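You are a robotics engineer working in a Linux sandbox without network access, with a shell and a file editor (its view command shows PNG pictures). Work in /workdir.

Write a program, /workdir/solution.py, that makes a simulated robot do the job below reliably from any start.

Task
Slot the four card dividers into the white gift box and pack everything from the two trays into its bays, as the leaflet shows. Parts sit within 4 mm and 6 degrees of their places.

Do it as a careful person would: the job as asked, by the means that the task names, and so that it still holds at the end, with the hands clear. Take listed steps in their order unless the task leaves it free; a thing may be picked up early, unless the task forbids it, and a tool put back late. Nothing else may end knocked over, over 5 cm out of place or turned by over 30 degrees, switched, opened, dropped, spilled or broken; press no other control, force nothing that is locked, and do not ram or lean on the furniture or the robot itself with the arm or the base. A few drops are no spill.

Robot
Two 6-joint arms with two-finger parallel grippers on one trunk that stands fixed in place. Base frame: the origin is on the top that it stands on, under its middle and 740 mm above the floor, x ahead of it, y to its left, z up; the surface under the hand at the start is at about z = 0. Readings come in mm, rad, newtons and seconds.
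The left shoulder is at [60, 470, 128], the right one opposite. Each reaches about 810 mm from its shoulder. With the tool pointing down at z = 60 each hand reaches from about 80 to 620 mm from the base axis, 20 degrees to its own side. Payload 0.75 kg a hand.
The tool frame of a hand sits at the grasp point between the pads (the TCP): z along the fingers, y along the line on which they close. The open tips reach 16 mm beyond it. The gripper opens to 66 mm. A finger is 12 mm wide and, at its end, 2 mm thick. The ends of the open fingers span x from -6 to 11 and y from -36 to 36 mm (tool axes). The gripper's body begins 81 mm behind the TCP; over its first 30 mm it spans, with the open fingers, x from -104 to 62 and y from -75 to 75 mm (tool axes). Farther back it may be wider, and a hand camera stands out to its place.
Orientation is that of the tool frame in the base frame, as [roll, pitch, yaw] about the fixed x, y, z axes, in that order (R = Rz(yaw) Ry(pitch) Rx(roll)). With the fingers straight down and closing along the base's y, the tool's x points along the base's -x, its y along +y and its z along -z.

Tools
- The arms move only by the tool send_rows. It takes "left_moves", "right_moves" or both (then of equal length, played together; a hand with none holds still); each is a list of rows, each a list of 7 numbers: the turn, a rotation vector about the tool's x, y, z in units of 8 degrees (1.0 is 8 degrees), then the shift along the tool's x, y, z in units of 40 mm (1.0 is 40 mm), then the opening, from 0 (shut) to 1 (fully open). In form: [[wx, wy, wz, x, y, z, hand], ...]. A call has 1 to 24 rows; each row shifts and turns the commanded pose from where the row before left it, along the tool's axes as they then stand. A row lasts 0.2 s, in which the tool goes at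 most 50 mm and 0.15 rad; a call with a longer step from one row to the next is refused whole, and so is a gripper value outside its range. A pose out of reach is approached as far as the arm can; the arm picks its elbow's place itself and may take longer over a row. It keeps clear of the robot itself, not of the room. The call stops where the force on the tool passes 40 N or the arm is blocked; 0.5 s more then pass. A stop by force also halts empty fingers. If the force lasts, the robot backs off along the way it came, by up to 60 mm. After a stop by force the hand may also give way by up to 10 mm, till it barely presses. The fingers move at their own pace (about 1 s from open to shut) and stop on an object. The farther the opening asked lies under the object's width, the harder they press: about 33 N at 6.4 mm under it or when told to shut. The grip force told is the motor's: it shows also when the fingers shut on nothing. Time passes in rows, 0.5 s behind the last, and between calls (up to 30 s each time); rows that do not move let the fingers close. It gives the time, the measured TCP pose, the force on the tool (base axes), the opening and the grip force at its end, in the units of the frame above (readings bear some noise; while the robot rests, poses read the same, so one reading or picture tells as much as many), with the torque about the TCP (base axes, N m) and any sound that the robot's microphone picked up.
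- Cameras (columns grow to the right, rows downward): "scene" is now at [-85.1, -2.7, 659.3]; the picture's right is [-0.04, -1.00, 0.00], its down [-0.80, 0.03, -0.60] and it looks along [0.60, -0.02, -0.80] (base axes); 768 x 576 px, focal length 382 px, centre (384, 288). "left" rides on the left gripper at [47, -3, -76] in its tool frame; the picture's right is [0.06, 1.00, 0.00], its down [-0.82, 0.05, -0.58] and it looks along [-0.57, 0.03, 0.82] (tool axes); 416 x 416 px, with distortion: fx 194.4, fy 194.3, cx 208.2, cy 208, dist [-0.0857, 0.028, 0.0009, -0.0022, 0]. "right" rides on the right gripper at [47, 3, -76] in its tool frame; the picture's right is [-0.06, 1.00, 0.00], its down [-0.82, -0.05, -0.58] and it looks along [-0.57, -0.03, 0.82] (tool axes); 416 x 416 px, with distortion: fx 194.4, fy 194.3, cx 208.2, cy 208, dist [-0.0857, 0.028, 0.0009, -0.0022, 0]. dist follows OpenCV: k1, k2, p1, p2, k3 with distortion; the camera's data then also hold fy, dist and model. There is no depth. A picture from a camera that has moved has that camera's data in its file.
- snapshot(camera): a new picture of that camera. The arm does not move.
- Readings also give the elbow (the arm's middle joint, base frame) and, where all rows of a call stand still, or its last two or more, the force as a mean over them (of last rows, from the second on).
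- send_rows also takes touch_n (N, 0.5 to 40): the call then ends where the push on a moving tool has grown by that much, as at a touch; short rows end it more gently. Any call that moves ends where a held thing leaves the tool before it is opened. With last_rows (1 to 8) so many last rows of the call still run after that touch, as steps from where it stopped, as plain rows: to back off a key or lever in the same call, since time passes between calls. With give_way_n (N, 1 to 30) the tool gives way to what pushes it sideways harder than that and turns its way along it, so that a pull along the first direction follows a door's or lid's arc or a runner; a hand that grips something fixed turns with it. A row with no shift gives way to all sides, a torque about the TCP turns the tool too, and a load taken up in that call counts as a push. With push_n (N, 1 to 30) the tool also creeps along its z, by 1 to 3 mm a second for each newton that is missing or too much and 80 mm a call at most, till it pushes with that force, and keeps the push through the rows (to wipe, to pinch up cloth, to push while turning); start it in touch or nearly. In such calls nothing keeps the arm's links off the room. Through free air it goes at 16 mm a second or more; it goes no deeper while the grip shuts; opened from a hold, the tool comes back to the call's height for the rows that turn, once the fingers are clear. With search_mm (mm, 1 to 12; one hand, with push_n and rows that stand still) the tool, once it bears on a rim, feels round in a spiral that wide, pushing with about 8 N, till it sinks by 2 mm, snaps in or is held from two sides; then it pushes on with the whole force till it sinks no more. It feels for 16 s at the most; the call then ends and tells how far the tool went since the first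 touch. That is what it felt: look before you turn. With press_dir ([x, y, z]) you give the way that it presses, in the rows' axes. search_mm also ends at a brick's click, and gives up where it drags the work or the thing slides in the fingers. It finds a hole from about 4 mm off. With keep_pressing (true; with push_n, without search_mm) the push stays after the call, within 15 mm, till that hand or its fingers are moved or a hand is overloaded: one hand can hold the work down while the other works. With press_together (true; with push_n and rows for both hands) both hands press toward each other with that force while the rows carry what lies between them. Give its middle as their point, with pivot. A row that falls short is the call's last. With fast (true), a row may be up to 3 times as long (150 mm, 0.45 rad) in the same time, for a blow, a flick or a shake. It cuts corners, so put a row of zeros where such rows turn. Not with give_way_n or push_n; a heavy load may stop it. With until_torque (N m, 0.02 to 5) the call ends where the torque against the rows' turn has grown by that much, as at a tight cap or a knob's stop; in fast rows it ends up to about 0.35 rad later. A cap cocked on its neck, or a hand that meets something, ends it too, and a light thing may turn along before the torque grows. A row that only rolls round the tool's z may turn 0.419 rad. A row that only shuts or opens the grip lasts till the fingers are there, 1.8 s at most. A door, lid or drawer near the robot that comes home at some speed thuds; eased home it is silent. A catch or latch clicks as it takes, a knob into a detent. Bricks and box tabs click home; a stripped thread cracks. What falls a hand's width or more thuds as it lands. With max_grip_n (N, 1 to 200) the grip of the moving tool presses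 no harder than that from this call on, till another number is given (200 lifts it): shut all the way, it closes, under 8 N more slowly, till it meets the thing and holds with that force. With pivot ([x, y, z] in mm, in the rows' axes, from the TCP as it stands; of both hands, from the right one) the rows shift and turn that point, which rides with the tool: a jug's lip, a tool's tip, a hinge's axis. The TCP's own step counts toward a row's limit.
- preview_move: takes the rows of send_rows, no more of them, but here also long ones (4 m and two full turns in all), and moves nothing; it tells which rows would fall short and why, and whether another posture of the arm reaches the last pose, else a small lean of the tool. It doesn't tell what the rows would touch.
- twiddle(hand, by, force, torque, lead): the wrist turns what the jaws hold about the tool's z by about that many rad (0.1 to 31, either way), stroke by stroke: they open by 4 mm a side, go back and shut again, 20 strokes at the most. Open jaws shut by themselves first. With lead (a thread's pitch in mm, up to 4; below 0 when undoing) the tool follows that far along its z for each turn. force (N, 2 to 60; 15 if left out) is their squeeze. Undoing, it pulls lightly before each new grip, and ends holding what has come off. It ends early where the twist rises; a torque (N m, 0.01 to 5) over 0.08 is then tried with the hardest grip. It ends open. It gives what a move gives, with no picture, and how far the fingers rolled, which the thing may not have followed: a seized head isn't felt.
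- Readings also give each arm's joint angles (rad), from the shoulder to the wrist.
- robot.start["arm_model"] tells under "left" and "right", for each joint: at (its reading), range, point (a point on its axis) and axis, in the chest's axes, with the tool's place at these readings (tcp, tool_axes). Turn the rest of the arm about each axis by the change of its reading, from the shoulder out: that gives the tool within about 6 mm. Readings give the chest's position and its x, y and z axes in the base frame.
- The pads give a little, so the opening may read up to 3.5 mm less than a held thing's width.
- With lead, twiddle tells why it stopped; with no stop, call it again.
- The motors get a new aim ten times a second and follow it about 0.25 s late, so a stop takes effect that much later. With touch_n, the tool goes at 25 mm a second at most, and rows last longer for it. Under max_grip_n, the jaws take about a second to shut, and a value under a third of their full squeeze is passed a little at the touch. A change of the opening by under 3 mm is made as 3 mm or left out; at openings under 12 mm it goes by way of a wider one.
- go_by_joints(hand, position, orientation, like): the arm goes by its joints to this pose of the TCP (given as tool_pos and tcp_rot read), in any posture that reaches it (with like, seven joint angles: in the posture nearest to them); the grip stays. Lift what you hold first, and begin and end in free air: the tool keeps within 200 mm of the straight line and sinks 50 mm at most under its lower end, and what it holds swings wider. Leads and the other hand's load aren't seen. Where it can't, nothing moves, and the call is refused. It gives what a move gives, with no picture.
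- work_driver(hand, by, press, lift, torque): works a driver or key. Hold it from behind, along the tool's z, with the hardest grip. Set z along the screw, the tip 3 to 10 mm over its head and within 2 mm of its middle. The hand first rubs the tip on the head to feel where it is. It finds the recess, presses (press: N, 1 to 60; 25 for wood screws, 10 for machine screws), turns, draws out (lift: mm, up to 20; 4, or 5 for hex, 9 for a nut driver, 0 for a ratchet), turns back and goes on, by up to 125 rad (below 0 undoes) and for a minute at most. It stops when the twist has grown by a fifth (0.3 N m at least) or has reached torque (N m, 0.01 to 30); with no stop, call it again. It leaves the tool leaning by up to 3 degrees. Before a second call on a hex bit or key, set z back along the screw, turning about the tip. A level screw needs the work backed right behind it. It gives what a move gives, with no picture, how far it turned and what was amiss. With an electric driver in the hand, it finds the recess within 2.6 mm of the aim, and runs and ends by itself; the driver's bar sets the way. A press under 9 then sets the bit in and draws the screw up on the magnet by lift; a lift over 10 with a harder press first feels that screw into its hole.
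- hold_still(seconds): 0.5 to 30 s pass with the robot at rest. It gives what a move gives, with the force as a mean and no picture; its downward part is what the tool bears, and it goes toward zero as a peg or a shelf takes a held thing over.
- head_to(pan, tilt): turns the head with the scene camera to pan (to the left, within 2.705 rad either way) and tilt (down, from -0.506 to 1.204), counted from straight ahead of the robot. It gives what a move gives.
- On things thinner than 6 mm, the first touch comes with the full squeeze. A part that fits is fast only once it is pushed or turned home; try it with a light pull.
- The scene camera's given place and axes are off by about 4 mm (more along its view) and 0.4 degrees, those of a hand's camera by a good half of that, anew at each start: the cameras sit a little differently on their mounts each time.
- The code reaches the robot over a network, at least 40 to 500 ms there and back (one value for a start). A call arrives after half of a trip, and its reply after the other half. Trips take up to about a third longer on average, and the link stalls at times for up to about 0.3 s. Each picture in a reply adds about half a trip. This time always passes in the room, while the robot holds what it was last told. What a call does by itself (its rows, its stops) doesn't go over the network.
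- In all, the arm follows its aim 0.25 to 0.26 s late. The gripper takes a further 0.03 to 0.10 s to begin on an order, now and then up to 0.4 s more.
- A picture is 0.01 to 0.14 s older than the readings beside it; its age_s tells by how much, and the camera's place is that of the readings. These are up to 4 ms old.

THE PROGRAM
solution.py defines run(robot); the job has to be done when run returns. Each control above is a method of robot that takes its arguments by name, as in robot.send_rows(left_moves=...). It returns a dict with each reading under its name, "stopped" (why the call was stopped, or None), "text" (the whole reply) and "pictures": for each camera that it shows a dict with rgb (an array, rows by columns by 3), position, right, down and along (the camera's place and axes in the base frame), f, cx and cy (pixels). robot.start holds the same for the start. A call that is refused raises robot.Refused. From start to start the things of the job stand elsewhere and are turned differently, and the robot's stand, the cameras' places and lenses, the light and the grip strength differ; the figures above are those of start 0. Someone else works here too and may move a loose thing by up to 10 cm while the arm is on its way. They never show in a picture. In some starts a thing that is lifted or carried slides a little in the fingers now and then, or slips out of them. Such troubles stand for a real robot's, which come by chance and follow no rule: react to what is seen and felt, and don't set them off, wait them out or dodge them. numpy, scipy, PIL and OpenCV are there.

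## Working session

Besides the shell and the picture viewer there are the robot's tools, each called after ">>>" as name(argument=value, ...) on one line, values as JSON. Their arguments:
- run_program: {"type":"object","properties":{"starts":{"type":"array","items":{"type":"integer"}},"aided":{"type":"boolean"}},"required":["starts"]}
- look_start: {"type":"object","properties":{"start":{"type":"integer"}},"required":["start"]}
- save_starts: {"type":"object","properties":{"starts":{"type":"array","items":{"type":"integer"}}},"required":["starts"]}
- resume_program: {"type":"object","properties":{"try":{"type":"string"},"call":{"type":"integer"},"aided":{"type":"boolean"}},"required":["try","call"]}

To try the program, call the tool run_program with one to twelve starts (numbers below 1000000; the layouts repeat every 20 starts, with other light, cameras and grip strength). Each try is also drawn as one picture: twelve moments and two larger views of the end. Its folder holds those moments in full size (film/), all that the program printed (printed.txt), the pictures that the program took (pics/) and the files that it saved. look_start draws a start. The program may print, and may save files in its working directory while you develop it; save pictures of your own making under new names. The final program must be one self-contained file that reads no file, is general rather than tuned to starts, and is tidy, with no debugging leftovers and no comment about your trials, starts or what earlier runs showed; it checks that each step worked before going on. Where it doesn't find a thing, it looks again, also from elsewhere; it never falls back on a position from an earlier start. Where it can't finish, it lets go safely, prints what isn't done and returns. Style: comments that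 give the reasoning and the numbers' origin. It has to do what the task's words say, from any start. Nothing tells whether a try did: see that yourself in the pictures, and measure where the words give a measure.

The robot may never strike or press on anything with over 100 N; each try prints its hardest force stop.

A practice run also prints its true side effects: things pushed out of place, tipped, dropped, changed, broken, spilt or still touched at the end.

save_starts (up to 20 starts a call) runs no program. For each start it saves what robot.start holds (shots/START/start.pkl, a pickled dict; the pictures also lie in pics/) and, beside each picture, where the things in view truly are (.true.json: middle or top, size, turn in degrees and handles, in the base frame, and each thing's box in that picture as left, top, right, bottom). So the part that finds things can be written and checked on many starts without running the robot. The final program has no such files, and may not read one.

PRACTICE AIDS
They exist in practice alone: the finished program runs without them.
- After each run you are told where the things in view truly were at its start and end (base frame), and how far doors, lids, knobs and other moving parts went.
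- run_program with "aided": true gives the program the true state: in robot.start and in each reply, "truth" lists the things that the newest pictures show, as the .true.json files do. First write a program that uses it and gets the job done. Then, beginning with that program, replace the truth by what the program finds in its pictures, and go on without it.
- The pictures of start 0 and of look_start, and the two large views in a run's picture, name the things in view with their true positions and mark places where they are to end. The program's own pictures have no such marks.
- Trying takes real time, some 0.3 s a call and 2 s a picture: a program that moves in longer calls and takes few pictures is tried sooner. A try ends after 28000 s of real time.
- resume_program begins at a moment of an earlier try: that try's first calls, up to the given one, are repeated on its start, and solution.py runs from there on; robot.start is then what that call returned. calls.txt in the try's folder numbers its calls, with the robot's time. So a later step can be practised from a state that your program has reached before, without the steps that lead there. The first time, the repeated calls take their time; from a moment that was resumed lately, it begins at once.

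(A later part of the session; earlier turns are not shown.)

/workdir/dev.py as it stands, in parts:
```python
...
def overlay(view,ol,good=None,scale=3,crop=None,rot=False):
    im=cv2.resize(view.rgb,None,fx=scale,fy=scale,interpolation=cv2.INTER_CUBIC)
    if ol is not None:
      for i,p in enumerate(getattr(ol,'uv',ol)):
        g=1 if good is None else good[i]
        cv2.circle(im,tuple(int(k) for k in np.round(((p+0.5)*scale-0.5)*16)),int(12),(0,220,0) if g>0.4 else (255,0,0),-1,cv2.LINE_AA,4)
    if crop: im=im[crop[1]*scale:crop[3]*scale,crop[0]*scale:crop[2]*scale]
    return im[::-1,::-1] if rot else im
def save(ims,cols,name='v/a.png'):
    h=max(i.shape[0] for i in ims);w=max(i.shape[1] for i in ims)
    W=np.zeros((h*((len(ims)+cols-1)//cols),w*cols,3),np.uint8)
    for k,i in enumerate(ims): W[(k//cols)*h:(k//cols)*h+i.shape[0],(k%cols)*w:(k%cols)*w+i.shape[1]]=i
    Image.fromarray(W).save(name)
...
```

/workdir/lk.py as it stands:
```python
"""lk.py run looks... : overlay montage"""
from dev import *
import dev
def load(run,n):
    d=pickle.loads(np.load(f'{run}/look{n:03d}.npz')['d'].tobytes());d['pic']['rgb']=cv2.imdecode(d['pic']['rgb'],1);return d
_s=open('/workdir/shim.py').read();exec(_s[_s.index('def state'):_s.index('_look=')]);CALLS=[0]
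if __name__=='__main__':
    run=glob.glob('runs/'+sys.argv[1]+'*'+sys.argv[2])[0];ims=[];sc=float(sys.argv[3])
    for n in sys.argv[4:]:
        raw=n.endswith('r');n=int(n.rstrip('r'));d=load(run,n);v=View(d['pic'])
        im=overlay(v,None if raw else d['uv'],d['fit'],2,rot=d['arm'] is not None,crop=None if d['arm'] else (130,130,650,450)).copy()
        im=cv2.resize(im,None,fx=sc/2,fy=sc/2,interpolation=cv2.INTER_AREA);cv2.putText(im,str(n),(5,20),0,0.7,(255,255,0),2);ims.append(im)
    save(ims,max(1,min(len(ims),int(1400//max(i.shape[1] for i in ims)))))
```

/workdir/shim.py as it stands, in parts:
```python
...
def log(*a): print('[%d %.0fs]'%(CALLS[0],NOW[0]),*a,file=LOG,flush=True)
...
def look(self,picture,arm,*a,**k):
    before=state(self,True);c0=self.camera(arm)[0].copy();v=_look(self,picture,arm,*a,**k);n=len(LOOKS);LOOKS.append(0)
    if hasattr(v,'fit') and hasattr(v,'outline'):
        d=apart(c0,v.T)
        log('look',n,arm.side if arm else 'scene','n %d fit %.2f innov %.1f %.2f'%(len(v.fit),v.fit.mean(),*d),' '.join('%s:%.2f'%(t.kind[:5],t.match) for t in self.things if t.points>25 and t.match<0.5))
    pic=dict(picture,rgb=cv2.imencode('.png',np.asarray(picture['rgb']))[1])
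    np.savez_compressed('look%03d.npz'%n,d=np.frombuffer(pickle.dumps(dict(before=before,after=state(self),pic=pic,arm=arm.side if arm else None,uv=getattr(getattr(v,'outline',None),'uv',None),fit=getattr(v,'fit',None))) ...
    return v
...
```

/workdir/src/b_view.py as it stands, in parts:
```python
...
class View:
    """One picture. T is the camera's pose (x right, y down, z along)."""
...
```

>>> run_program(starts=[0,1,3,4,6,7,8,9,10,19])

```text
start 0: the program ran to its end; ended at 1325 s after 785 calls; force stops 0; side effects: none; picture: runs/016_start0/film.png
truly, at the start (base frame, mm): white gift box middle [377.0, -21.0, 31.0], turned -78.0 degrees; short divider middle [442.0, 290.0, 22.0], turned -90.0 degrees; short divider middle [410.0, 290.0, 22.0], turned -90.0 degrees; short divider middle [378.0, 291.0, 22.0], turned -90.0 degrees; long divider middle [475.0, 290.0, 22.0], turned -90.0 degrees; bottle insert middle [259.0, 204.0, 19.0], turned -90.0 degrees; gift bottle middle [255.0, -384.0, 46.0], turned -87.0 degrees; gift bottle middle [258.0, -444.0, 46.0], turned -87.0 degrees; spare battery middle [287.0, 399.0, 36.0], turned -90.0 degrees; travel charger middle [322.0, 283.0, 16.0], turned -90.0 degrees; cream gift tube middle [418.0, -223.0, 18.0], turned -87.0 degrees; spare battery middle [286.0, 341.0, 36.0], turned -90.0 degrees; travel charger middle [258.0, 284.0, 16.0], turned -90.0 degrees; cream gift tube middle [422.0, -287.0, 18.0], turned -87.0 degrees; coiled cable middle [325.0, 203.0, 13.0], turned 0.0 degrees; tea carton middle [329.0, -411.0, 19.0], turned 3.0 degrees
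truly, at the end (base frame, mm): white gift box middle [370.0, -28.0, 31.0], turned -80.0 degrees; short divider middle [356.0, 52.0, 22.0], turned 10.0 degrees; short divider middle [365.0, 5.0, 47.0], turned 11.0 degrees; short divider middle [380.0, -83.0, 22.0], turned 10.0 degrees; long divider middle [346.0, -33.0, 50.0], turned -76.0 degrees; bottle insert middle [327.0, -128.0, 19.0], turned -81.0 degrees; gift bottle middle [330.0, -145.0, 46.0], turned -80.0 degrees; gift bottle middle [325.0, -112.0, 46.0], turned -80.0 degrees; spare battery middle [421.0, -92.0, 36.0], turned -80.0 degrees; travel charger middle [292.0, 63.0, 16.0], turned -79.0 degrees; cream gift tube middle [383.0, 79.0, 18.0], turned -79.0 degrees; spare battery middle [421.0, -128.0, 60.0], turned -77.0 degrees; travel charger middle [296.0, 21.0, 16.0], turned -81.0 degrees; cream gift tube middle [426.0, -245.0, 9.0], turned 94.0 degrees; coiled cable middle [307.0, -27.0, 23.0], turned -166.0 degrees; tea carton middle [315.0, -68.0, 19.0], turned -80.0 degrees
5 the tube is not where it was

start 1: the program ran to its end; ended at 1145 s after 703 calls; force stops 1, the hardest at 45 N; side effects: none; picture: runs/016_start1/film.png
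truly, at the start (base frame, mm): white gift box middle [342.0, -49.0, 31.0], turned -92.0 degrees; short divider middle [439.0, 248.0, 22.0], turned -91.0 degrees; short divider middle [407.0, 248.0, 22.0], turned -91.0 degrees; short divider middle [375.0, 249.0, 22.0], turned -91.0 degrees; long divider middle [471.0, 247.0, 22.0], turned -91.0 degrees; bottle insert middle [255.0, 164.0, 19.0], turned -91.0 degrees; gift bottle middle [251.0, -383.0, 46.0], turned -92.0 degrees; gift bottle middle [250.0, -443.0, 46.0], turned -92.0 degrees; spare battery middle [285.0, 359.0, 36.0], turned -91.0 degrees; travel charger middle [318.0, 242.0, 16.0], turned -91.0 degrees; cream gift tube middle [426.0, -235.0, 18.0], turned -92.0 degrees; spare battery middle [284.0, 301.0, 36.0], turned -91.0 degrees; travel charger middle [254.0, 244.0, 16.0], turned -91.0 degrees; cream gift tube middle [425.0, -299.0, 18.0], turned -92.0 degrees; coiled cable middle [321.0, 162.0, 13.0], turned -1.0 degrees; tea carton middle [323.0, -415.0, 19.0], turned -2.0 degrees
truly, at the end (base frame, mm): white gift box middle [290.0, -517.0, 53.0], turned -90.0 degrees; short divider middle [291.0, -436.0, 57.0], turned 0.0 degrees; short divider middle [291.0, -483.0, 50.0], turned 0.0 degrees; short divider middle [290.0, -576.0, 61.0], turned -3.0 degrees; long divider middle [260.0, -521.0, 75.0], turned -90.0 degrees; bottle insert middle [283.0, -143.0, 15.0], turned -91.0 degrees; gift bottle middle [189.0, -362.0, 20.0], turned -113.0 degrees; gift bottle middle [176.0, -423.0, 14.0], turned 30.0 degrees; spare battery middle [283.0, 359.0, 36.0], turned -92.0 degrees; travel charger middle [318.0, 242.0, 16.0], turned -91.0 degrees; cream gift tube middle [321.0, -419.0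, 56.0], turned -86.0 degrees; spare battery middle [375.0, -158.0, 32.0], turned -90.0 degrees; travel charger middle [282.0, 10.0, 12.0], turned -90.0 degrees; cream gift tube middle [322.0, -464.0, 49.0], turned -87.0 degrees; coiled cable middle [280.0, -48.0, 9.0], turned -99.0 degrees; tea carton middle [313.0, -418.0, 19.0], turned -6.0 degrees
6 the right arm was stopped: stopped in row 17 (right hand): the force on the tool passed its limit at 45 N (the readings are from after the stop); the commanded pose is now the measured one
9 the fingers met something above the dental kit
10 the right arm was stopped: stopped in row 5 (right hand): the held thing left the tool; the commanded pose is now the measured one
13 the tea is not where it was
17 the left arm was stopped: stopped in row 7 (left hand): the held thing left the tool; the commanded pose is now the measured one
18 the bottle is not where it was
19 the bottle is not where it was

start 3: the program ran to its end; ended at 1301 s after 814 calls; force stops 0; side effects: none; picture: runs/016_start3/film.png
truly, at the start (base frame, mm): white gift box middle [339.0, -73.0, 31.0], turned -95.0 degrees; short divider middle [437.0, 267.0, 22.0], turned -92.0 degrees; short divider middle [405.0, 268.0, 22.0], turned -92.0 degrees; short divider middle [373.0, 269.0, 22.0], turned -92.0 degrees; long divider middle [470.0, 266.0, 22.0], turned -92.0 degrees; bottle insert middle [252.0, 185.0, 19.0], turned -92.0 degrees; gift bottle middle [254.0, -425.0, 46.0], turned -91.0 degrees; gift bottle middle [254.0, -485.0, 46.0], turned -91.0 degrees; spare battery middle [284.0, 380.0, 36.0], turned -92.0 degrees; travel charger middle [317.0, 263.0, 16.0], turned -92.0 degrees; cream gift tube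 middle [427.0, -274.0, 18.0], turned -91.0 degrees; spare battery middle [283.0, 322.0, 36.0], turned -92.0 degrees; travel charger middle [253.0, 265.0, 16.0], turned -92.0 degrees; cream gift tube middle [426.0, -338.0, 18.0], turned -91.0 degrees; coiled cable middle [318.0, 183.0, 13.0], turned -2.0 degrees; tea carton middle [326.0, -455.0, 19.0], turned -1.0 degrees
truly, at the end (base frame, mm): white gift box middle [338.0, -71.0, 31.0], turned -96.0 degrees; short divider middle [347.0, 9.0, 22.0], turned -6.0 degrees; short divider middle [342.0, -37.0, 22.0], turned -6.0 degrees; short divider middle [332.0, -127.0, 22.0], turned -6.0 degrees; long divider middle [311.0, -68.0, 22.0], turned -96.0 degrees; bottle insert middle [270.0, -156.0, 21.0], turned -95.0 degrees; gift bottle middle [268.0, -172.0, 46.0], turned -96.0 degrees; gift bottle middle [271.0, -140.0, 47.0], turned -96.0 degrees; spare battery middle [362.0, -148.0, 36.0], turned -96.0 degrees; travel charger middle [290.0, 39.0, 16.0], turned -96.0 degrees; cream gift tube middle [379.0, 31.0, 18.0], turned -98.0 degrees; spare battery middle [358.0, -187.0, 36.0], turned -96.0 degrees; travel charger middle [285.0, -8.0, 16.0], turned -96.0 degrees; cream gift tube middle [374.0, -16.0, 18.0], turned -95.0 degrees; coiled cable middle [277.0, -55.0, 13.0], turned -95.0 degrees; tea carton middle [274.0, -96.0, 19.0], turned -96.0 degrees

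start 4: the program ran to its end; ended at 1380 s after 822 calls; force stops 0; side effects: none; picture: runs/016_start4/film.png
truly, at the start (base frame, mm): white gift box middle [364.0, -41.0, 31.0], turned -95.0 degrees; short divider middle [440.0, 265.0, 22.0], turned -90.0 degrees; short divider middle [408.0, 265.0, 22.0], turned -90.0 degrees; short divider middle [376.0, 265.0, 22.0], turned -90.0 degrees; long divider middle [473.0, 265.0, 22.0], turned -90.0 degrees; bottle insert middle [258.0, 177.0, 19.0], turned -90.0 degrees; gift bottle middle [260.0, -390.0, 46.0], turned -90.0 degrees; gift bottle middle [260.0, -450.0, 46.0], turned -90.0 degrees; spare battery middle [284.0, 373.0, 36.0], turned -90.0 degrees; travel charger middle [320.0, 257.0, 16.0], turned -90.0 degrees; cream gift tube middle [431.0, -237.0, 18.0], turned -90.0 degrees; spare battery middle [284.0, 315.0, 36.0], turned -90.0 degrees; travel charger middle [256.0, 257.0, 16.0], turned -90.0 degrees; cream gift tube middle [431.0, -301.0, 18.0], turned -90.0 degrees; coiled cable middle [324.0, 177.0, 13.0], turned 0.0 degrees; tea carton middle [332.0, -420.0, 19.0], turned 0.0 degrees
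truly, at the end (base frame, mm): white gift box middle [364.0, -40.0, 31.0], turned -94.0 degrees; short divider middle [370.0, 41.0, 22.0], turned -4.0 degrees; short divider middle [367.0, -6.0, 22.0], turned -4.0 degrees; short divider middle [360.0, -97.0, 22.0], turned -5.0 degrees; long divider middle [336.0, -38.0, 22.0], turned -94.0 degrees; bottle insert middle [298.0, -128.0, 19.0], turned -95.0 degrees; gift bottle middle [296.0, -143.0, 46.0], turned -95.0 degrees; gift bottle middle [299.0, -112.0, 46.0], turned -94.0 degrees; spare battery middle [390.0, -117.0, 36.0], turned -94.0 degrees; travel charger middle [314.0, 68.0, 16.0], turned -93.0 degrees; cream gift tube middle [401.0, 62.0, 18.0], turned -94.0 degrees; spare battery middle [387.0, -152.0, 36.0], turned -94.0 degrees; travel charger middle [284.0, 245.0, 16.0], turned -89.0 degrees; cream gift tube middle [398.0, 15.0, 18.0], turned -94.0 degrees; coiled cable middle [304.0, -27.0, 13.0], turned -97.0 degrees; tea carton middle [301.0, -66.0, 19.0], turned -95.0 degrees
7 the charger is not in the hand (opening 0.0 mm)

start 6: the program ran to its end; ended at 1007 s after 633 calls; force stops 0; side effects: none; picture: runs/016_start6/film.png
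truly, at the start (base frame, mm): white gift box middle [326.0, -45.0, 31.0], turned -93.0 degrees; short divider middle [439.0, 249.0, 22.0], turned -90.0 degrees; short divider middle [407.0, 249.0, 22.0], turned -90.0 degrees; short divider middle [375.0, 250.0, 22.0], turned -90.0 degrees; long divider middle [472.0, 249.0, 22.0], turned -90.0 degrees; bottle insert middle [256.0, 163.0, 19.0], turned -90.0 degrees; gift bottle middle [245.0, -389.0, 46.0], turned -95.0 degrees; gift bottle middle [240.0, -449.0, 46.0], turned -95.0 degrees; spare battery middle [284.0, 358.0, 36.0], turned -90.0 degrees; travel charger middle [319.0, 242.0, 16.0], turned -90.0 degrees; cream gift tube middle [428.0, -252.0, 18.0], turned -95.0 degrees; spare battery middle [283.0, 300.0, 36.0], turned -90.0 degrees; travel charger middle [255.0, 243.0, 16.0], turned -90.0 degrees; cream gift tube middle [423.0, -315.0, 18.0], turned -95.0 degrees; coiled cable middle [322.0, 162.0, 13.0], turned 0.0 degrees; tea carton middle [314.0, -425.0, 19.0], turned -5.0 degrees
truly, at the end (base frame, mm): white gift box middle [324.0, -36.0, 31.0], turned -92.0 degrees; short divider middle [424.0, 249.0, 22.0], turned -91.0 degrees; short divider middle [325.0, -5.0, 22.0], turned 0.0 degrees; short divider middle [322.0, -93.0, 22.0], turned -2.0 degrees; long divider middle [454.0, 248.0, 22.0], turned -91.0 degrees; bottle insert middle [240.0, 164.0, 19.0], turned -91.0 degrees; gift bottle middle [259.0, -140.0, 46.0], turned -93.0 degrees; gift bottle middle [262.0, -111.0, 46.0], turned -93.0 degrees; spare battery middle [345.0, -113.0, 36.0], turned -93.0 degrees; travel charger middle [303.0, 243.0, 16.0], turned -91.0 degrees; cream gift tube middle [128.0, -1.0, 14.0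], turned -91.0 degrees; spare battery middle [267.0, 302.0, 36.0], turned -91.0 degrees; travel charger middle [239.0, 245.0, 16.0], turned -91.0 degrees; cream gift tube middle [357.0, 19.0, 18.0], turned -92.0 degrees; coiled cable middle [305.0, 163.0, 13.0], turned -1.0 degrees; tea carton middle [264.0, -66.0, 19.0], turned -93.0 degrees
2 the fingers met something above the short divider
3 the long divider is not where it was
4 the fingers met something above the tube
6 the charger is not where it was
7 the charger is not where it was
8 the insert is not where it was
11 the right arm was stopped: stopped in row 4 (right hand): the held thing left the tool; the commanded pose is now the measured one
12 the cable is not where it was
16 the left arm cannot reach [125.  93. 181.]

start 7: the program ran to its end; ended at 1191 s after 718 calls; force stops 0; side effects: none; picture: runs/016_start7/film.png
truly, at the start (base frame, mm): white gift box middle [340.0, -36.0, 31.0], turned -85.0 degrees; short divider middle [436.0, 261.0, 22.0], turned -89.0 degrees; short divider middle [404.0, 261.0, 22.0], turned -89.0 degrees; short divider middle [372.0, 260.0, 22.0], turned -89.0 degrees; long divider middle [468.0, 262.0, 22.0], turned -89.0 degrees; bottle insert middle [255.0, 170.0, 19.0], turned -89.0 degrees; gift bottle middle [250.0, -387.0, 46.0], turned -89.0 degrees; gift bottle middle [251.0, -447.0, 46.0], turned -89.0 degrees; spare battery middle [278.0, 367.0, 36.0], turned -89.0 degrees; travel charger middle [316.0, 251.0, 16.0], turned -89.0 degrees; cream gift tube middle [419.0, -233.0, 18.0], turned -89.0 degrees; spare battery middle [279.0, 309.0, 36.0], turned -89.0 degrees; travel charger middle [252.0, 250.0, 16.0], turned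 -89.0 degrees; cream gift tube middle [420.0, -297.0, 18.0], turned -89.0 degrees; coiled cable middle [321.0, 171.0, 13.0], turned 1.0 degrees; tea carton middle [322.0, -417.0, 19.0], turned 1.0 degrees
truly, at the end (base frame, mm): white gift box middle [341.0, -34.0, 31.0], turned -85.0 degrees; short divider middle [334.0, 47.0, 22.0], turned 5.0 degrees; short divider middle [338.0, -1.0, 25.0], turned 5.0 degrees; short divider middle [338.0, -19.0, 5.0], turned 27.0 degrees; long divider middle [313.0, -36.0, 25.0], turned -85.0 degrees; bottle insert middle [263.0, 234.0, 19.0], turned -87.0 degrees; gift bottle middle [287.0, -147.0, 46.0], turned -85.0 degrees; gift bottle middle [284.0, -116.0, 46.0], turned -85.0 degrees; spare battery middle [379.0, -104.0, 36.0], turned -85.0 degrees; travel charger middle [271.0, 65.0, 16.0], turned -87.0 degrees; cream gift tube middle [363.0, 68.0, 18.0], turned -81.0 degrees; spare battery middle [382.0, -139.0, 36.0], turned -85.0 degrees; travel charger middle [276.0, 20.0, 16.0], turned -85.0 degrees; cream gift tube middle [365.0, 27.0, 18.0], turned -82.0 degrees; coiled cable middle [277.0, -29.0, 16.0], turned -85.0 degrees; tea carton middle [283.0, -73.0, 21.0], turned -85.0 degrees
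0 the short divider is not in the hand (opening 0.3 mm)
8 the insert is not where it was

start 8: the program ran to its end; ended at 1322 s after 760 calls; force stops 0; side effects: none; picture: runs/016_start8/film.png
truly, at the start (base frame, mm): white gift box middle [321.0, -40.0, 31.0], turned -90.0 degrees; short divider middle [440.0, 265.0, 22.0], turned -90.0 degrees; short divider middle [408.0, 265.0, 22.0], turned -90.0 degrees; short divider middle [376.0, 265.0, 22.0], turned -90.0 degrees; long divider middle [473.0, 265.0, 22.0], turned -90.0 degrees; bottle insert middle [258.0, 177.0, 19.0], turned -90.0 degrees; gift bottle middle [251.0, -391.0, 46.0], turned -91.0 degrees; gift bottle middle [250.0, -451.0, 46.0], turned -91.0 degrees; spare battery middle [284.0, 373.0, 36.0], turned -90.0 degrees; travel charger middle [320.0, 257.0, 16.0], turned -90.0 degrees; cream gift tube middle [424.0, -241.0, 18.0], turned -91.0 degrees; spare battery middle [284.0, 315.0, 36.0], turned -90.0 degrees; travel charger middle [256.0, 257.0, 16.0], turned -90.0 degrees; cream gift tube middle [423.0, -305.0, 18.0], turned -91.0 degrees; coiled cable middle [324.0, 177.0, 13.0], turned 0.0 degrees; tea carton middle [323.0, -422.0, 19.0], turned -1.0 degrees
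truly, at the end (base frame, mm): white gift box middle [322.0, -39.0, 31.0], turned -90.0 degrees; short divider middle [321.0, 41.0, 22.0], turned 0.0 degrees; short divider middle [322.0, -5.0, 22.0], turned 0.0 degrees; short divider middle [322.0, -95.0, 22.0], turned 0.0 degrees; long divider middle [295.0, -39.0, 22.0], turned -90.0 degrees; bottle insert middle [266.0, -130.0, 19.0], turned -89.0 degrees; gift bottle middle [249.0, -147.0, 61.0], turned -96.0 degrees; gift bottle middle [285.0, -114.0, 59.0], turned -88.0 degrees; spare battery middle [357.0, -115.0, 36.0], turned -90.0 degrees; travel charger middle [320.0, 257.0, 16.0], turned -90.0 degrees; cream gift tube middle [352.0, 62.0, 18.0], turned -88.0 degrees; spare battery middle [354.0, -148.0, 36.0], turned -90.0 degrees; travel charger middle [263.0, 66.0, 16.0], turned -90.0 degrees; cream gift tube middle [351.0, 18.0, 18.0], turned -90.0 degrees; coiled cable middle [263.0, -29.0, 13.0], turned -86.0 degrees; tea carton middle [261.0, -67.0, 19.0], turned -90.0 degrees
11 the fingers met something above the comb

start 9: the program ran to its end; ended at 1501 s after 819 calls; force stops 0; side effects: none; picture: runs/016_start9/film.png
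truly, at the start (base frame, mm): white gift box middle [335.0, -40.0, 31.0], turned -90.0 degrees; short divider middle [431.0, 250.0, 22.0], turned -90.0 degrees; short divider middle [399.0, 250.0, 22.0], turned -90.0 degrees; short divider middle [367.0, 250.0, 22.0], turned -90.0 degrees; long divider middle [464.0, 250.0, 22.0], turned -90.0 degrees; bottle insert middle [250.0, 161.0, 19.0], turned -90.0 degrees; gift bottle middle [243.0, -373.0, 46.0], turned -93.0 degrees; gift bottle middle [240.0, -432.0, 46.0], turned -93.0 degrees; spare battery middle [275.0, 357.0, 36.0], turned -90.0 degrees; travel charger middle [311.0, 241.0, 16.0], turned -90.0 degrees; cream gift tube middle [421.0, -229.0, 18.0], turned -93.0 degrees; spare battery middle [275.0, 299.0, 36.0], turned -90.0 degrees; travel charger middle [247.0, 241.0, 16.0], turned -90.0 degrees; cream gift tube middle [418.0, -292.0, 18.0], turned -93.0 degrees; coiled cable middle [316.0, 161.0, 13.0], turned 0.0 degrees; tea carton middle [313.0, -406.0, 19.0], turned -3.0 degrees
truly, at the end (base frame, mm): white gift box middle [334.0, -39.0, 31.0], turned -90.0 degrees; short divider middle [334.0, 42.0, 22.0], turned 0.0 degrees; short divider middle [334.0, -5.0, 22.0], turned 0.0 degrees; short divider middle [335.0, -96.0, 22.0], turned 0.0 degrees; long divider middle [307.0, -39.0, 22.0], turned -90.0 degrees; bottle insert middle [278.0, -130.0, 19.0], turned -90.0 degrees; gift bottle middle [244.0, -372.0, 46.0], turned -97.0 degrees; gift bottle middle [260.0, -115.0, 61.0], turned -97.0 degrees; spare battery middle [139.0, -36.0, 14.0], turned 9.0 degrees; travel charger middle [275.0, 66.0, 16.0], turned -91.0 degrees; cream gift tube middle [364.0, 64.0, 18.0], turned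 -90.0 degrees; spare battery middle [366.0, -147.0, 36.0], turned -89.0 degrees; travel charger middle [272.0, 18.0, 16.0], turned -91.0 degrees; cream gift tube middle [364.0, 19.0, 18.0], turned -90.0 degrees; coiled cable middle [275.0, -31.0, 13.0], turned -92.0 degrees; tea carton middle [273.0, -71.0, 19.0], turned -90.0 degrees
17 the right arm was stopped: stopped in row 5 (right hand): the held thing left the tool; the commanded pose is now the measured one
18 the right arm was stopped: stopped in row 7 (right hand): the held thing left the tool; the commanded pose is now the measured one

start 10: the program ran to its end; ended at 1274 s after 768 calls; force stops 0; side effects: none; picture: runs/016_start10/film.png
truly, at the start (base frame, mm): white gift box middle [323.0, -10.0, 31.0], turned -93.0 degrees; short divider middle [440.0, 284.0, 22.0], turned -89.0 degrees; short divider middle [408.0, 283.0, 22.0], turned -89.0 degrees; short divider middle [376.0, 283.0, 22.0], turned -89.0 degrees; long divider middle [472.0, 284.0, 22.0], turned -89.0 degrees; bottle insert middle [259.0, 194.0, 19.0], turned -89.0 degrees; gift bottle middle [247.0, -376.0, 46.0], turned -93.0 degrees; gift bottle middle [243.0, -436.0, 46.0], turned -93.0 degrees; spare battery middle [283.0, 390.0, 36.0], turned -89.0 degrees; travel charger middle [320.0, 274.0, 16.0], turned -89.0 degrees; cream gift tube middle [427.0, -234.0, 18.0], turned -93.0 degrees; spare battery middle [283.0, 332.0, 36.0], turned -89.0 degrees; travel charger middle [256.0, 274.0, 16.0], turned -89.0 degrees; cream gift tube middle [423.0, -298.0, 18.0], turned -93.0 degrees; coiled cable middle [325.0, 194.0, 13.0], turned 1.0 degrees; tea carton middle [317.0, -411.0, 19.0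], turned -3.0 degrees
truly, at the end (base frame, mm): white gift box middle [323.0, -6.0, 31.0], turned -93.0 degrees; short divider middle [327.0, 75.0, 22.0], turned -3.0 degrees; short divider middle [325.0, 29.0, 22.0], turned -3.0 degrees; short divider middle [321.0, -62.0, 22.0], turned -3.0 degrees; long divider middle [296.0, -5.0, 22.0], turned -93.0 degrees; bottle insert middle [259.0, -95.0, 19.0], turned -93.0 degrees; gift bottle middle [259.0, -111.0, 46.0], turned -93.0 degrees; gift bottle middle [260.0, -80.0, 46.0], turned -93.0 degrees; spare battery middle [353.0, -81.0, 36.0], turned -93.0 degrees; travel charger middle [265.0, 101.0, 16.0], turned -92.0 degrees; cream gift tube middle [358.0, 97.0, 18.0], turned -92.0 degrees; spare battery middle [351.0, -117.0, 36.0], turned -93.0 degrees; travel charger middle [265.0, 54.0, 16.0], turned -93.0 degrees; cream gift tube middle [356.0, 50.0, 18.0], turned -93.0 degrees; coiled cable middle [264.0, 4.0, 13.0], turned -90.0 degrees; tea carton middle [260.0, -34.0, 19.0], turned -93.0 degrees
10 no hand can take the cotton buds to its place

start 19: the program ran to its end; ended at 1565 s after 779 calls; force stops 0; side effects: none; picture: runs/016_start19/film.png
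truly, at the start (base frame, mm): white gift box middle [378.0, -17.0, 31.0], turned -98.0 degrees; short divider middle [430.0, 288.0, 22.0], turned -88.0 degrees; short divider middle [398.0, 287.0, 22.0], turned -88.0 degrees; short divider middle [366.0, 286.0, 22.0], turned -88.0 degrees; long divider middle [463.0, 289.0, 22.0], turned -88.0 degrees; bottle insert middle [251.0, 194.0, 19.0], turned -88.0 degrees; gift bottle middle [255.0, -389.0, 46.0], turned -88.0 degrees; gift bottle middle [258.0, -449.0, 46.0], turned -88.0 degrees; spare battery middle [271.0, 391.0, 36.0], turned -88.0 degrees; travel charger middle [311.0, 276.0, 16.0], turned -88.0 degrees; cream gift tube middle [420.0, -230.0, 18.0], turned -88.0 degrees; spare battery middle [273.0, 333.0, 36.0], turned -88.0 degrees; travel charger middle [247.0, 274.0, 16.0], turned -88.0 degrees; cream gift tube middle [422.0, -294.0, 18.0], turned -88.0 degrees; coiled cable middle [317.0, 196.0, 13.0], turned 2.0 degrees; tea carton middle [329.0, -416.0, 19.0], turned 2.0 degrees
truly, at the end (base frame, mm): white gift box middle [380.0, -15.0, 31.0], turned -97.0 degrees; short divider middle [390.0, 66.0, 22.0], turned -7.0 degrees; short divider middle [384.0, 20.0, 58.0], turned -7.0 degrees; short divider middle [385.0, 19.0, 22.0], turned -7.0 degrees; long divider middle [354.0, -11.0, 58.0], turned -94.0 degrees; bottle insert middle [308.0, -99.0, 19.0], turned -97.0 degrees; gift bottle middle [326.0, -118.0, 57.0], turned -96.0 degrees; gift bottle middle [311.0, -82.0, 46.0], turned -91.0 degrees; spare battery middle [403.0, -94.0, 36.0], turned -97.0 degrees; travel charger middle [332.0, 96.0, 16.0], turned -97.0 degrees; cream gift tube middle [422.0, 84.0, 18.0], turned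 -97.0 degrees; spare battery middle [402.0, -125.0, 36.0], turned -97.0 degrees; travel charger middle [329.0, 51.0, 16.0], turned -96.0 degrees; cream gift tube middle [406.0, -241.0, 18.0], turned -91.0 degrees; coiled cable middle [321.0, 1.0, 13.0], turned -94.0 degrees; tea carton middle [315.0, -38.0, 19.0], turned -97.0 degrees
0 the fingers met something above the short divider
5 the tube is not where it was
```

```bash
cd /workdir && cat > sl.sh <<'EOF'
#!/bin/bash
# sl.sh run start cpA cpB [pattern to drop]
awk "/CHECKPOINT $3\$/,/CHECKPOINT $4\$/" runs/$1_start$2/log.txt | grep -v "${5:-zzzz}" | sed 's/  */ /g; s/\[ /[/g; s/ \]/]/g; s/short divider/sd/' | cut -c1-${W:-150}
EOF
chmod +x sl.sh; grep -h "TEXT" runs/016_start1/log.txt | head -1 | cut -c1-900; grep -h "ODD" runs/016_start*/log.txt | cut -d' ' -f3- | cut -c1-60 | sed 's/[-0-9.]\+//g' | sort | uniq -c | sort -rn | head -5; grep -h SOUND runs/016_start*/log.txt | head -5 | cut -c1-200; W=110 ./sl.sh 016 1 5 7 "ODD\|pregrip" | head -40
```

```text
[2 4s] TEXT "t: 4.3\nleft_tool_pos: [299.5, 499.6, 230.3]\nleft_tcp_rot: [-3.141, 0.005, -3.138]\nleft_wrist_force: [0.5, -1.3, 6.6]\nleft_mean force: [1.73, -0.71, 7.17]\nleft_moment: [-0.1, 0.43, 0.04]\nleft_gripper_width: 66.0\nleft_gripper_force: 0.0\nleft_joint angles: [-0.124, -0.391, 0.0, 1.955, 0.0, 1.574, -0.12]\nleft_elbow: [0.9, 463.1, 428.1]\nright_tool_pos: [332.0, -122.9, 221.3]\nright_tcp_rot: [-3.131, -0.007, -3.14]\nright_wrist_force: [-4.5, -6.5, -6.0]\nright_mean force: [-5.16, -6.78, -5.42]\nright_moment: [0.28, -0.24, 0.0]\nright_gripper_width: 66.0\nright_gripper_force: 0.0\nright_joint angles: [0.906, 0.295, 0.0, 1.197, 0.0, 1.662, 0.904]\nright_elbow: [148.8, -356.0, 398.0]\nleft joints allow a turn about the tool's z of: [2.793, -3.142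]\nchest position: [-0.0, -0.0, 127.9]\nchest axes: [[1.0, 0.0, 0.0], [0.0, 1.0, 0.0], [0.0, 0.0, 1.0]]\nhead pan, tilt: [-0.185, 
   2085 ODD {'taken': ''}
   1871 ODD {'left_mean force': [, , ], 'right_mean f
   1640 ODD {'left_mean force': [, , ], 'right_mean fo
   1374 ODD {'left_mean force': [, , ], 'right_mean for
    481 ODD {'left_mean force': [, , ], 'right_mean forc
[336 564s] SOUND ['heard: thud']
[306 501s] CHECKPOINT 5
[306 501s] == tube right to [378.61 9.55 3.93] grip [-26.23 0. 23.34] [0. -8. 0.]
[309 509s] look 100 right n 453 fit 0.84 innov 0.7 0.13 
[311 511s] look 101 right n 358 fit 0.86 innov 0.3 0.08 
[316 521s] gripped tube 22.9 7.4 [0.55 -0.8 2.07 0.06 0.25 0.16]
[318 524s] lifted 22.9 8.4
[318 524s] release [0.21 0. 7.89 0. 5. 0.] fall 8.3
[320 529s] look 102 right n 915 fit 0.39 innov 1.3 0.46 tube:0.29 tube:0.39 long :0.33 short:0.10 short:0.06
[320 529s] over match 0.39/146 off [-5.89 0.72 48.92 0.7 -0.64 0.99] inhand [-1.19 0.02 -0.13 -1.49 -0.97 -1.1
[323 533s] look 103 right n 822 fit 0.42 innov 0.8 0.26 tube:0.28 long :0.30 short:0.24
[323 533s] near 31 True match 0.51/146 off [-1.49 -0.72 30.83 -0.18 0.22 -0.32] inhand [-1.12 0.08 -0.37 -1.85
[326 537s] look 104 right n 727 fit 0.36 innov 0.7 0.27 box:0.47 tube:0.13 tube:0.41 long :0.15 short:0.39
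[326 537s] near 11 True match 0.41/139 off [-1.4 -0.09 8.51 -0.17 0.26 -0.09] inhand [-1.27 0.2 -0.34 -1.95 -0
[329 542s] down True [0.29 -0.62 -0.57 -0.16 -0.15 0.03] 22.9
[334 558s] look 105 right n 1041 fit 0.11 innov 0.6 0.18 box:0.10 tube:0.02 tube:0.09 long :0.13 short:0.04 sh
[334 558s] placed match 0.09/96 off [1.78 2.09 0.04 -0.36 -0.16 -4.29] inhand [8.03 61.98 27.31 6.4 171.72 -0.
[334 558s] CHECKPOINT 6
[334 558s] == charger left to [286.31 59.04 4.] grip [0. 0. 32.] [0. 0. 0.]
[335 563s] STOPPED stopped in row 17 (right hand): the force on the tool passed its limit at 45 N (the reading
[336 564s] SOUND ['heard: thud']
[336 564s] TROUBLE the right arm was stopped: stopped in row 17 (right hand): the force on the tool passed its
[337 564s] look 106 left n 333 fit 0.76 innov 1.0 0.22 
[342 571s] look 107 right n 756 fit 0.38 innov 1.1 0.29 box:0.00 cotto:0.39 comb:0.27 tea:0.02 bottl:0.02 bott
[347 579s] look 108 scene n 1385 fit 0.43 innov 0.5 0.04 box:0.05 cotto:0.10 comb:0.50 tea:0.02 long :0.12 sho
[347 579s] CHECKPOINT 7
```

```bash
cd /workdir && rm -f v/a.png && sed -i "/if odd: log/d; /odd={/d; /log('TEXT'/d" shim.py && for f in runs/016*/log.txt; do sed -i '/ ODD /d;/ TEXT /d' $f; done; sed -n 326,336p runs/016_start1/calls.txt | tr '\n' ';'; W=120 ./sl.sh 016 1 0 5 "look\|pregrip\|lifted\|gate\|near\|over\|gripped\|release"; python3 lk.py 016 start1 0.84 88 102 104 105r
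```

```text
326 537.2 s snapshot;327 539.2 s send_rows;328 540.6 s send_rows;329 541.8 s send_rows;330 547.5 s send_rows;331 549.8 s send_rows;332 551.7 s send_rows;333 557.5 s send_rows;334 557.6 s snapshot;335 563.2 s send_rows;336 564.0 s go_by_joints;[32 68s] CHECKPOINT 0
[32 68s] == sd left to [344.54 -10.4 3.63] grip [-2.23 0. 35.84] [0. -8. 0.]
[66 119s] down False [-0.35 0.1 25.16 -0.16 -0.18 0.12] 1.8
[72 126s] placed match 0.10/113 off [-0.4 0.99 1.27 -0.66 0.3 0.5] inhand [-2.43 35.66 41.25 -0.82 172.26 -0.69]
[73 131s] == sd right to [341.45 -101.81 3.54] grip [0. 0. 36.] [0. 0. 0.]
[114 192s] down True [0.03 0.36 1.38 0.12 0.04 0.05] 1.8
[120 199s] placed match 0.15/111 off [-0.32 0.17 1.75 -0.27 0.42 -0.1] inhand [-0.06 -56.39 41.75 -0.2 -179.58 0.42]
[121 204s] CHECKPOINT 1
[121 204s] == sd left to [344.12 -10.59 3.52] grip [-2.23 0. 35.84] [0. -8. 0.]
[158 259s] down True [-0.18 -0.35 -0.19 -0.02 0.04 -0.17] 1.8
[164 267s] placed match 0.66/90 off [0.5 -0.31 -1.41 -0.43 -0.55 -0.13] inhand [-1.82 34.18 38.33 0.21 171.39 -0.59]
[165 271s] CHECKPOINT 2
[165 271s] == sd left to [345.59 36.22 3.95] grip [0. 0. 36.] [0. 0. 0.]
[203 326s] down True [0.25 0.29 0.64 -0.13 -0.14 -0.07] 1.8
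[209 333s] placed match 0.80/100 off [0.39 -0.83 -0.21 -1.54 -0.01 -0.03] inhand [0.29 81.33 39.92 -0. 179.96 -2.18]
[210 338s] CHECKPOINT 3
[210 338s] == long divider left to [315.57 -44.58 4.05] grip [0. 2.23 35.84] [0. 8. 90.]
[251 394s] down False [0.19 -1.06 30.99 -0.66 -0.17 -0.02] 1.8
[257 402s] placed match 0.11/144 off [-0.46 -0.4 1.93 -0.26 -0.29 0.18] inhand [-28.25 1.94 41.77 123.35 -122.92 9.19]
[258 407s] CHECKPOINT 4
[258 407s] == tube right to [125. 0. 0.] grip [-24. 0. 23.5] [0. 0. 0.]
[276 450s] down True [-0.54 -0.55 0.18 -0.25 0.11 -0.07] 22.9
[281 457s] placed match 0.86/127 off [-1.16 -1.18 -0.12 -0.01 0.55 -0.42] inhand [100.06 -1. 23.61 -0.66 -179.45 0.02]
[281 457s] == tube left to [379.61 56.33 4.22] grip [-24. 0. 23.5] [0. 0. 0.]
[301 494s] down True [0.56 -0.25 1.34 -0.13 -0.12 0.12] 22.9
[306 501s] placed match 0.53/93 off [0.96 -2.06 -0.32 0.05 0.68 1.08] inhand [9.77 102.59 27.65 1.67 -179.32 -0.21]
[306 501s] CHECKPOINT 5
```

View /workdir/v/a.png

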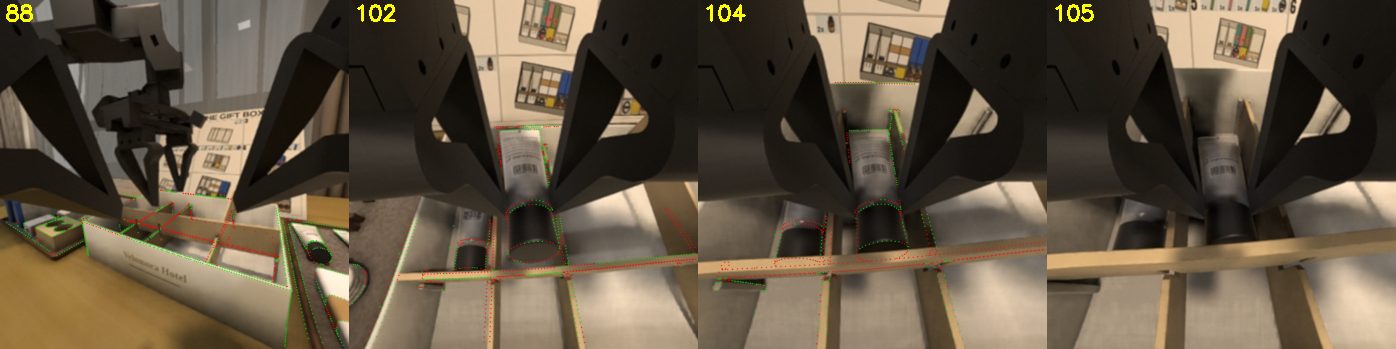

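```bash
cd /workdir && rm -f v/a.png && W=105 ./sl.sh 016 1 0 1 "pregrip\|lifted\|release" | sed -n 7,27p | grep -v "look.*right"; W=105 ./sl.sh 016 0 1 2 "look\|pregrip\|lifted\|release" | tail -n +5;  python3 lk.py 016 start1 1.1 25 26 28
```

```text
[47 97s] over match 0.45/131 off [1.06 1.28 65.51 0.32 0.32 0.03] inhand [-1.27 0.04 -1.5 -0.12 0.06 0.06
[49 100s] look 19 left n 406 fit 0.61 innov 0.1 0.09 
[50 100s] gate 61 True match 0.40/130 off [1.66 1.38 58.22 0.23 -0.32 0.42] inhand [-1.35 0.01 -1.57 -0.0
[53 103s] look 21 left n 375 fit 0.54 innov 0.3 0.07 short:0.43
[54 103s] gate 51 True match 0.28/148 off [1.51 -0.35 51.1 -0.03 -2.1 0.48] inhand [-1.35 -0.32 -1.06 -0.
[59 111s] look 23 left n 333 fit 0.52 innov 0.3 0.07 short:0.47
[60 111s] gate 39 True match 0.07/158 off [-0. 0.24 36.58 0.11 0.02 -0.39] inhand [-1.19 -0.46 -1.03 -0.1
[63 115s] look 25 left n 324 fit 0.50 innov 0.2 0.08 short:0.45
[64 115s] gate 30 True match 0.08/157 off [-0.45 0.21 30.83 -0.01 -0.3 -0.4] inhand [-0.74 -0.38 -1.17 -0
[66 119s] down False [-0.35 0.1 25.16 -0.16 -0.18 0.12] 1.8
[71 126s] look 27 left n 489 fit 0.66 innov 0.4 0.13 short:0.50
[72 126s] placed match 0.10/113 off [-0.4 0.99 1.27 -0.66 0.3 0.5] inhand [-2.43 35.66 41.25 -0.82 172.26
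[73 131s] == sd right to [341.45 -101.81 3.54] grip [0. 0. 36.] [0. 0. 0.]
[139 244s] gate 61 True match 0.60/143 off [-1.87 1.52 56.62 0.48 0.52 -0.18] inhand [-0.09 -0.05 -0.24 0
[142 247s] gate 51 True match 0.36/152 off [-1.18 1.32 48. 0.3 1.87 -0.02] inhand [-0.06 -0.05 0.11 0.11 
[146 252s] gate 39 True match 0.13/171 off [0.1 1.49 36.32 0.41 1.22 0.05] inhand [-0.17 -0.01 0.18 0.15 
[151 258s] gate 30 True match 0.10/174 off [0.4 -0.85 29.99 -0.4 -0.3 0.03] inhand [-0.39 -0.02 0.15 0.22
[152 261s] down False [0.25 -1.13 27.99 -0.51 -0.29 0.03] 1.8
[158 267s] placed match 0.09/111 off [0.11 -0.84 0.93 -0.59 -0.82 0.78] inhand [-0.95 33.77 40.93 -1.53 1
[159 273s] CHECKPOINT 2
```

View /workdir/v/a.png

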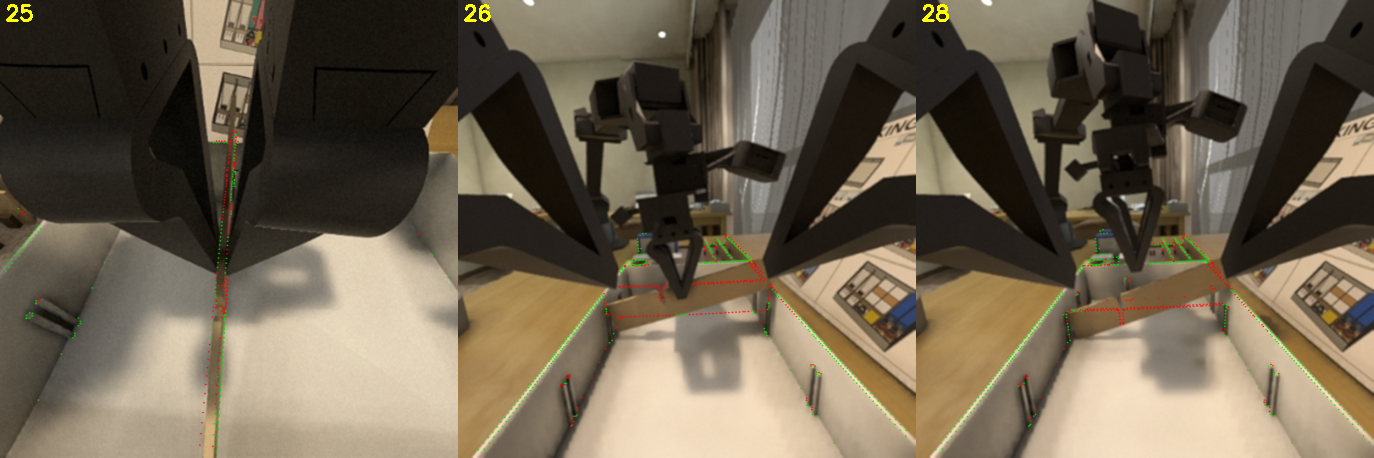

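```bash
cd /workdir && export W=125; X="gate\|near\|over\|release\|pregrip"; echo S7; ./sl.sh 016 7 0 1 "$X" | grep -B7 TROUBLE; echo S19; ./sl.sh 016 19 0 1 "$X" | grep -B6 TROUBLE; echo S6; ./sl.sh 016 6 2 3 "$X" | head -9; echo S4; ./sl.sh 016 4 7 8 "$X" | head -8; echo S0;  ./sl.sh 016 0 5 6 "$X" | head -5; echo S9; ./sl.sh 016 9 17 19 "$X" | grep -B4 STOPPED
```

```text
S7
[72 130s] look 27 left n 551 fit 0.70 innov 0.8 0.19 
[73 130s] look 28 right n 709 fit 0.52 innov 0.1 0.01 short:0.06
[73 130s] placed match 0.06/109 off [-0.3 -0.95 -2.21 0.71 -0.04 -0.4] inhand [-0.46 32.84 37.97 0.52 179.95 1.27]
[74 135s] == sd right to [349.18 -89.57 3.55] grip [0. 0. 36.] [0. 0. 0.]
[77 144s] look 29 right n 439 fit 0.55 innov 1.1 0.05 short:0.28
[79 146s] look 30 right n 429 fit 0.33 innov 0.5 0.18 box:0.46 short:0.21
[84 154s] gripped sd 0.3 31.2 [0.41 -0.57 2.69 0.14 0.06 0.07]
[84 154s] TROUBLE the sd is not in the hand (opening 0.3 mm)
S19
[70 152s] look 27 left n 450 fit 0.71 innov 0.5 0.14 short:0.48
[71 152s] look 28 right n 829 fit 0.72 innov 0.2 0.03 
[71 152s] placed match 0.76/93 off [0.17 -0.2 -0.4 0.17 -0.38 0.19] inhand [-2.45 33.92 39.57 -0.32 171.61 0.55]
[72 158s] == sd right to [375.36 -78.02 3.71] grip [-4.41 0. 35.38] [0. -16. 0.]
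[75 167s] look 29 right n 413 fit 0.60 innov 0.7 0.33 
[77 170s] look 30 right n 404 fit 0.56 innov 0.4 0.06 
[79 174s] TROUBLE the fingers met something above the sd
S6
[165 269s] CHECKPOINT 2
[165 269s] == sd left to [323.41 41.78 4.05] grip [0. 0. 36.] [0. 0. 0.]
[167 274s] look 57 left n 1191 fit 0.69 innov 2.0 0.25 tray:0.44 cotto:0.13 denta:0.08 comb:0.09 short:0.41 bottl:0.04
[169 275s] look 58 left n 1100 fit 0.57 innov 1.9 0.32 box:0.37 tray:0.25 cotto:0.23 short:0.42 short:0.41
[172 282s] TROUBLE the fingers met something above the sd
[173 282s] look 59 left n 700 fit 0.28 innov 0.3 0.17 box:0.28 tray:0.28 tray:0.27 long :0.11 short:0.15
[178 291s] look 60 right n 777 fit 0.83 innov 1.3 0.24 
[183 298s] look 61 scene n 1753 fit 0.66 innov 0.7 0.09 inser:0.19 long :0.09 short:0.28 batte:0.44 batte:0.44 cable:0.20
[183 298s] CHECKPOINT 3
S4
[356 598s] CHECKPOINT 7
[356 598s] == charger left to [308.72 25.56 3.52] grip [0. 0. 32.] [0. 0. 0.]
[358 603s] look 112 left n 620 fit 0.75 innov 0.5 0.14 batte:0.31 batte:0.24
[360 605s] look 113 left n 538 fit 0.61 innov 0.5 0.09 charg:0.07 batte:0.25
[365 615s] gripped charger 0.0 26.2 [0.48 0.08 -0.07 0.17 0.05 -0.09]
[365 615s] TROUBLE the charger is not in the hand (opening 0.0 mm)
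[366 615s] look 114 left n 292 fit 0.69 innov 0.2 0.05 charg:0.08 batte:0.37
[371 625s] look 115 right n 680 fit 0.83 innov 1.4 0.08 
S0
[303 520s] CHECKPOINT 5
[303 520s] == tube right to [397.43 44.65 3.89] grip [-28.41 0. 22.88] [0. -16. 0.]
[306 529s] look 100 right n 466 fit 0.65 innov 0.8 0.16 tube:0.07
[306 529s] TROUBLE the tube is not where it was
[307 529s] look 101 left n 456 fit 0.78 innov 0.6 0.30 
S9
[730 1340s] == battery right to [362.65 -116.27 3.91] grip [0. 0. 64.] [0. 0. 0.]
[733 1350s] look 195 right n 929 fit 0.68 innov 0.9 0.25 
[735 1353s] look 196 right n 857 fit 0.69 innov 0.3 0.05 
[740 1362s] gripped battery 27.6 23.9 [-0.33 -0.51 1.5 0.24 -0.17 0.11]
[742 1366s] STOPPED stopped in row 5 (right hand): the held thing left the tool; the commanded pose is now the measured one
--
[754 1387s] == bottle right to [269.04 -148.64 3.99] grip [0. 0. 84.] [0. 0. 0.]
[756 1390s] look 200 right n 465 fit 0.80 innov 1.0 0.17 
[758 1393s] look 201 right n 467 fit 0.80 innov 0.2 0.03 
[763 1402s] gripped bottle 19.6 23.6 [0.38 -0.11 0.73 0.04 0.31 0.15]
[764 1405s] STOPPED stopped in row 7 (right hand): the held thing left the tool; the commanded pose is now the measured one
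```

```bash
cd /workdir && rm -f v/a.png && cat > lm.py <<'EOF'
"""lm.py scale run:start:look[r] ... : overlay montage across runs"""
from lk import *
sc=float(sys.argv[1]);ims=[]
for a in sys.argv[2:]:
    r,s,n=a.split(':');raw=n.endswith('r');n=int(n.rstrip('r'));d=load(f'runs/{r}_start{s}',n);v=View(d['pic'])
    im=overlay(v,None if raw else d['uv'],d['fit'],2,rot=d['arm'] is not None,crop=None if d['arm'] else (130,130,650,450)).copy()
    im=cv2.resize(im,None,fx=sc/2,fy=sc/2,interpolation=cv2.INTER_AREA) if d['arm'] else cv2.resize(im,None,fx=sc/2*0.8,fy=sc/2*0.8,interpolation=cv2.INTER_AREA)
    cv2.putText(im,f'{s}:{n}',(5,20),0,0.7,(255,255,0),2);ims.append(im)
save(ims,max(1,min(len(ims),int(1400//max(i.shape[1] for i in ims)))))
EOF
python3 lm.py 0.84 016:7:28 016:19:30 016:6:57 016:6:59 016:4:112 016:4:113 016:0:100 016:8:113; W=125 ./sl.sh 016 7 0 1 "look" | sed -n 7,12p | sed 's/inhand.*//'; W=130 ./sl.sh 016 8 7 8 "release\|near" | head -12
```

```text
[48 100s] over match 0.54/136 off [-0.04 2.42 65.91 0.26 -0.03 0.3] 
[51 103s] gate 61 True match 0.50/132 off [-2.02 1.21 57.82 0.42 0.28 -0.26] 
[56 108s] gate 51 True match 0.25/150 off [-0.99 0.08 48.46 -0.01 1.67 -0.16] 
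[62 116s] gate 39 True match 0.12/151 off [0.55 -0.03 37.11 0.08 -0.02 0.26] 
[66 120s] gate 30 True match 0.09/166 off [0.4 0.16 28.53 -0.06 -0.26 0.08] 
[67 123s] down False [0.43 -0.29 28.22 -0.28 -0.39 -0.06] 1.9
[339 586s] CHECKPOINT 7
[339 586s] CHECKPOINT 8
```

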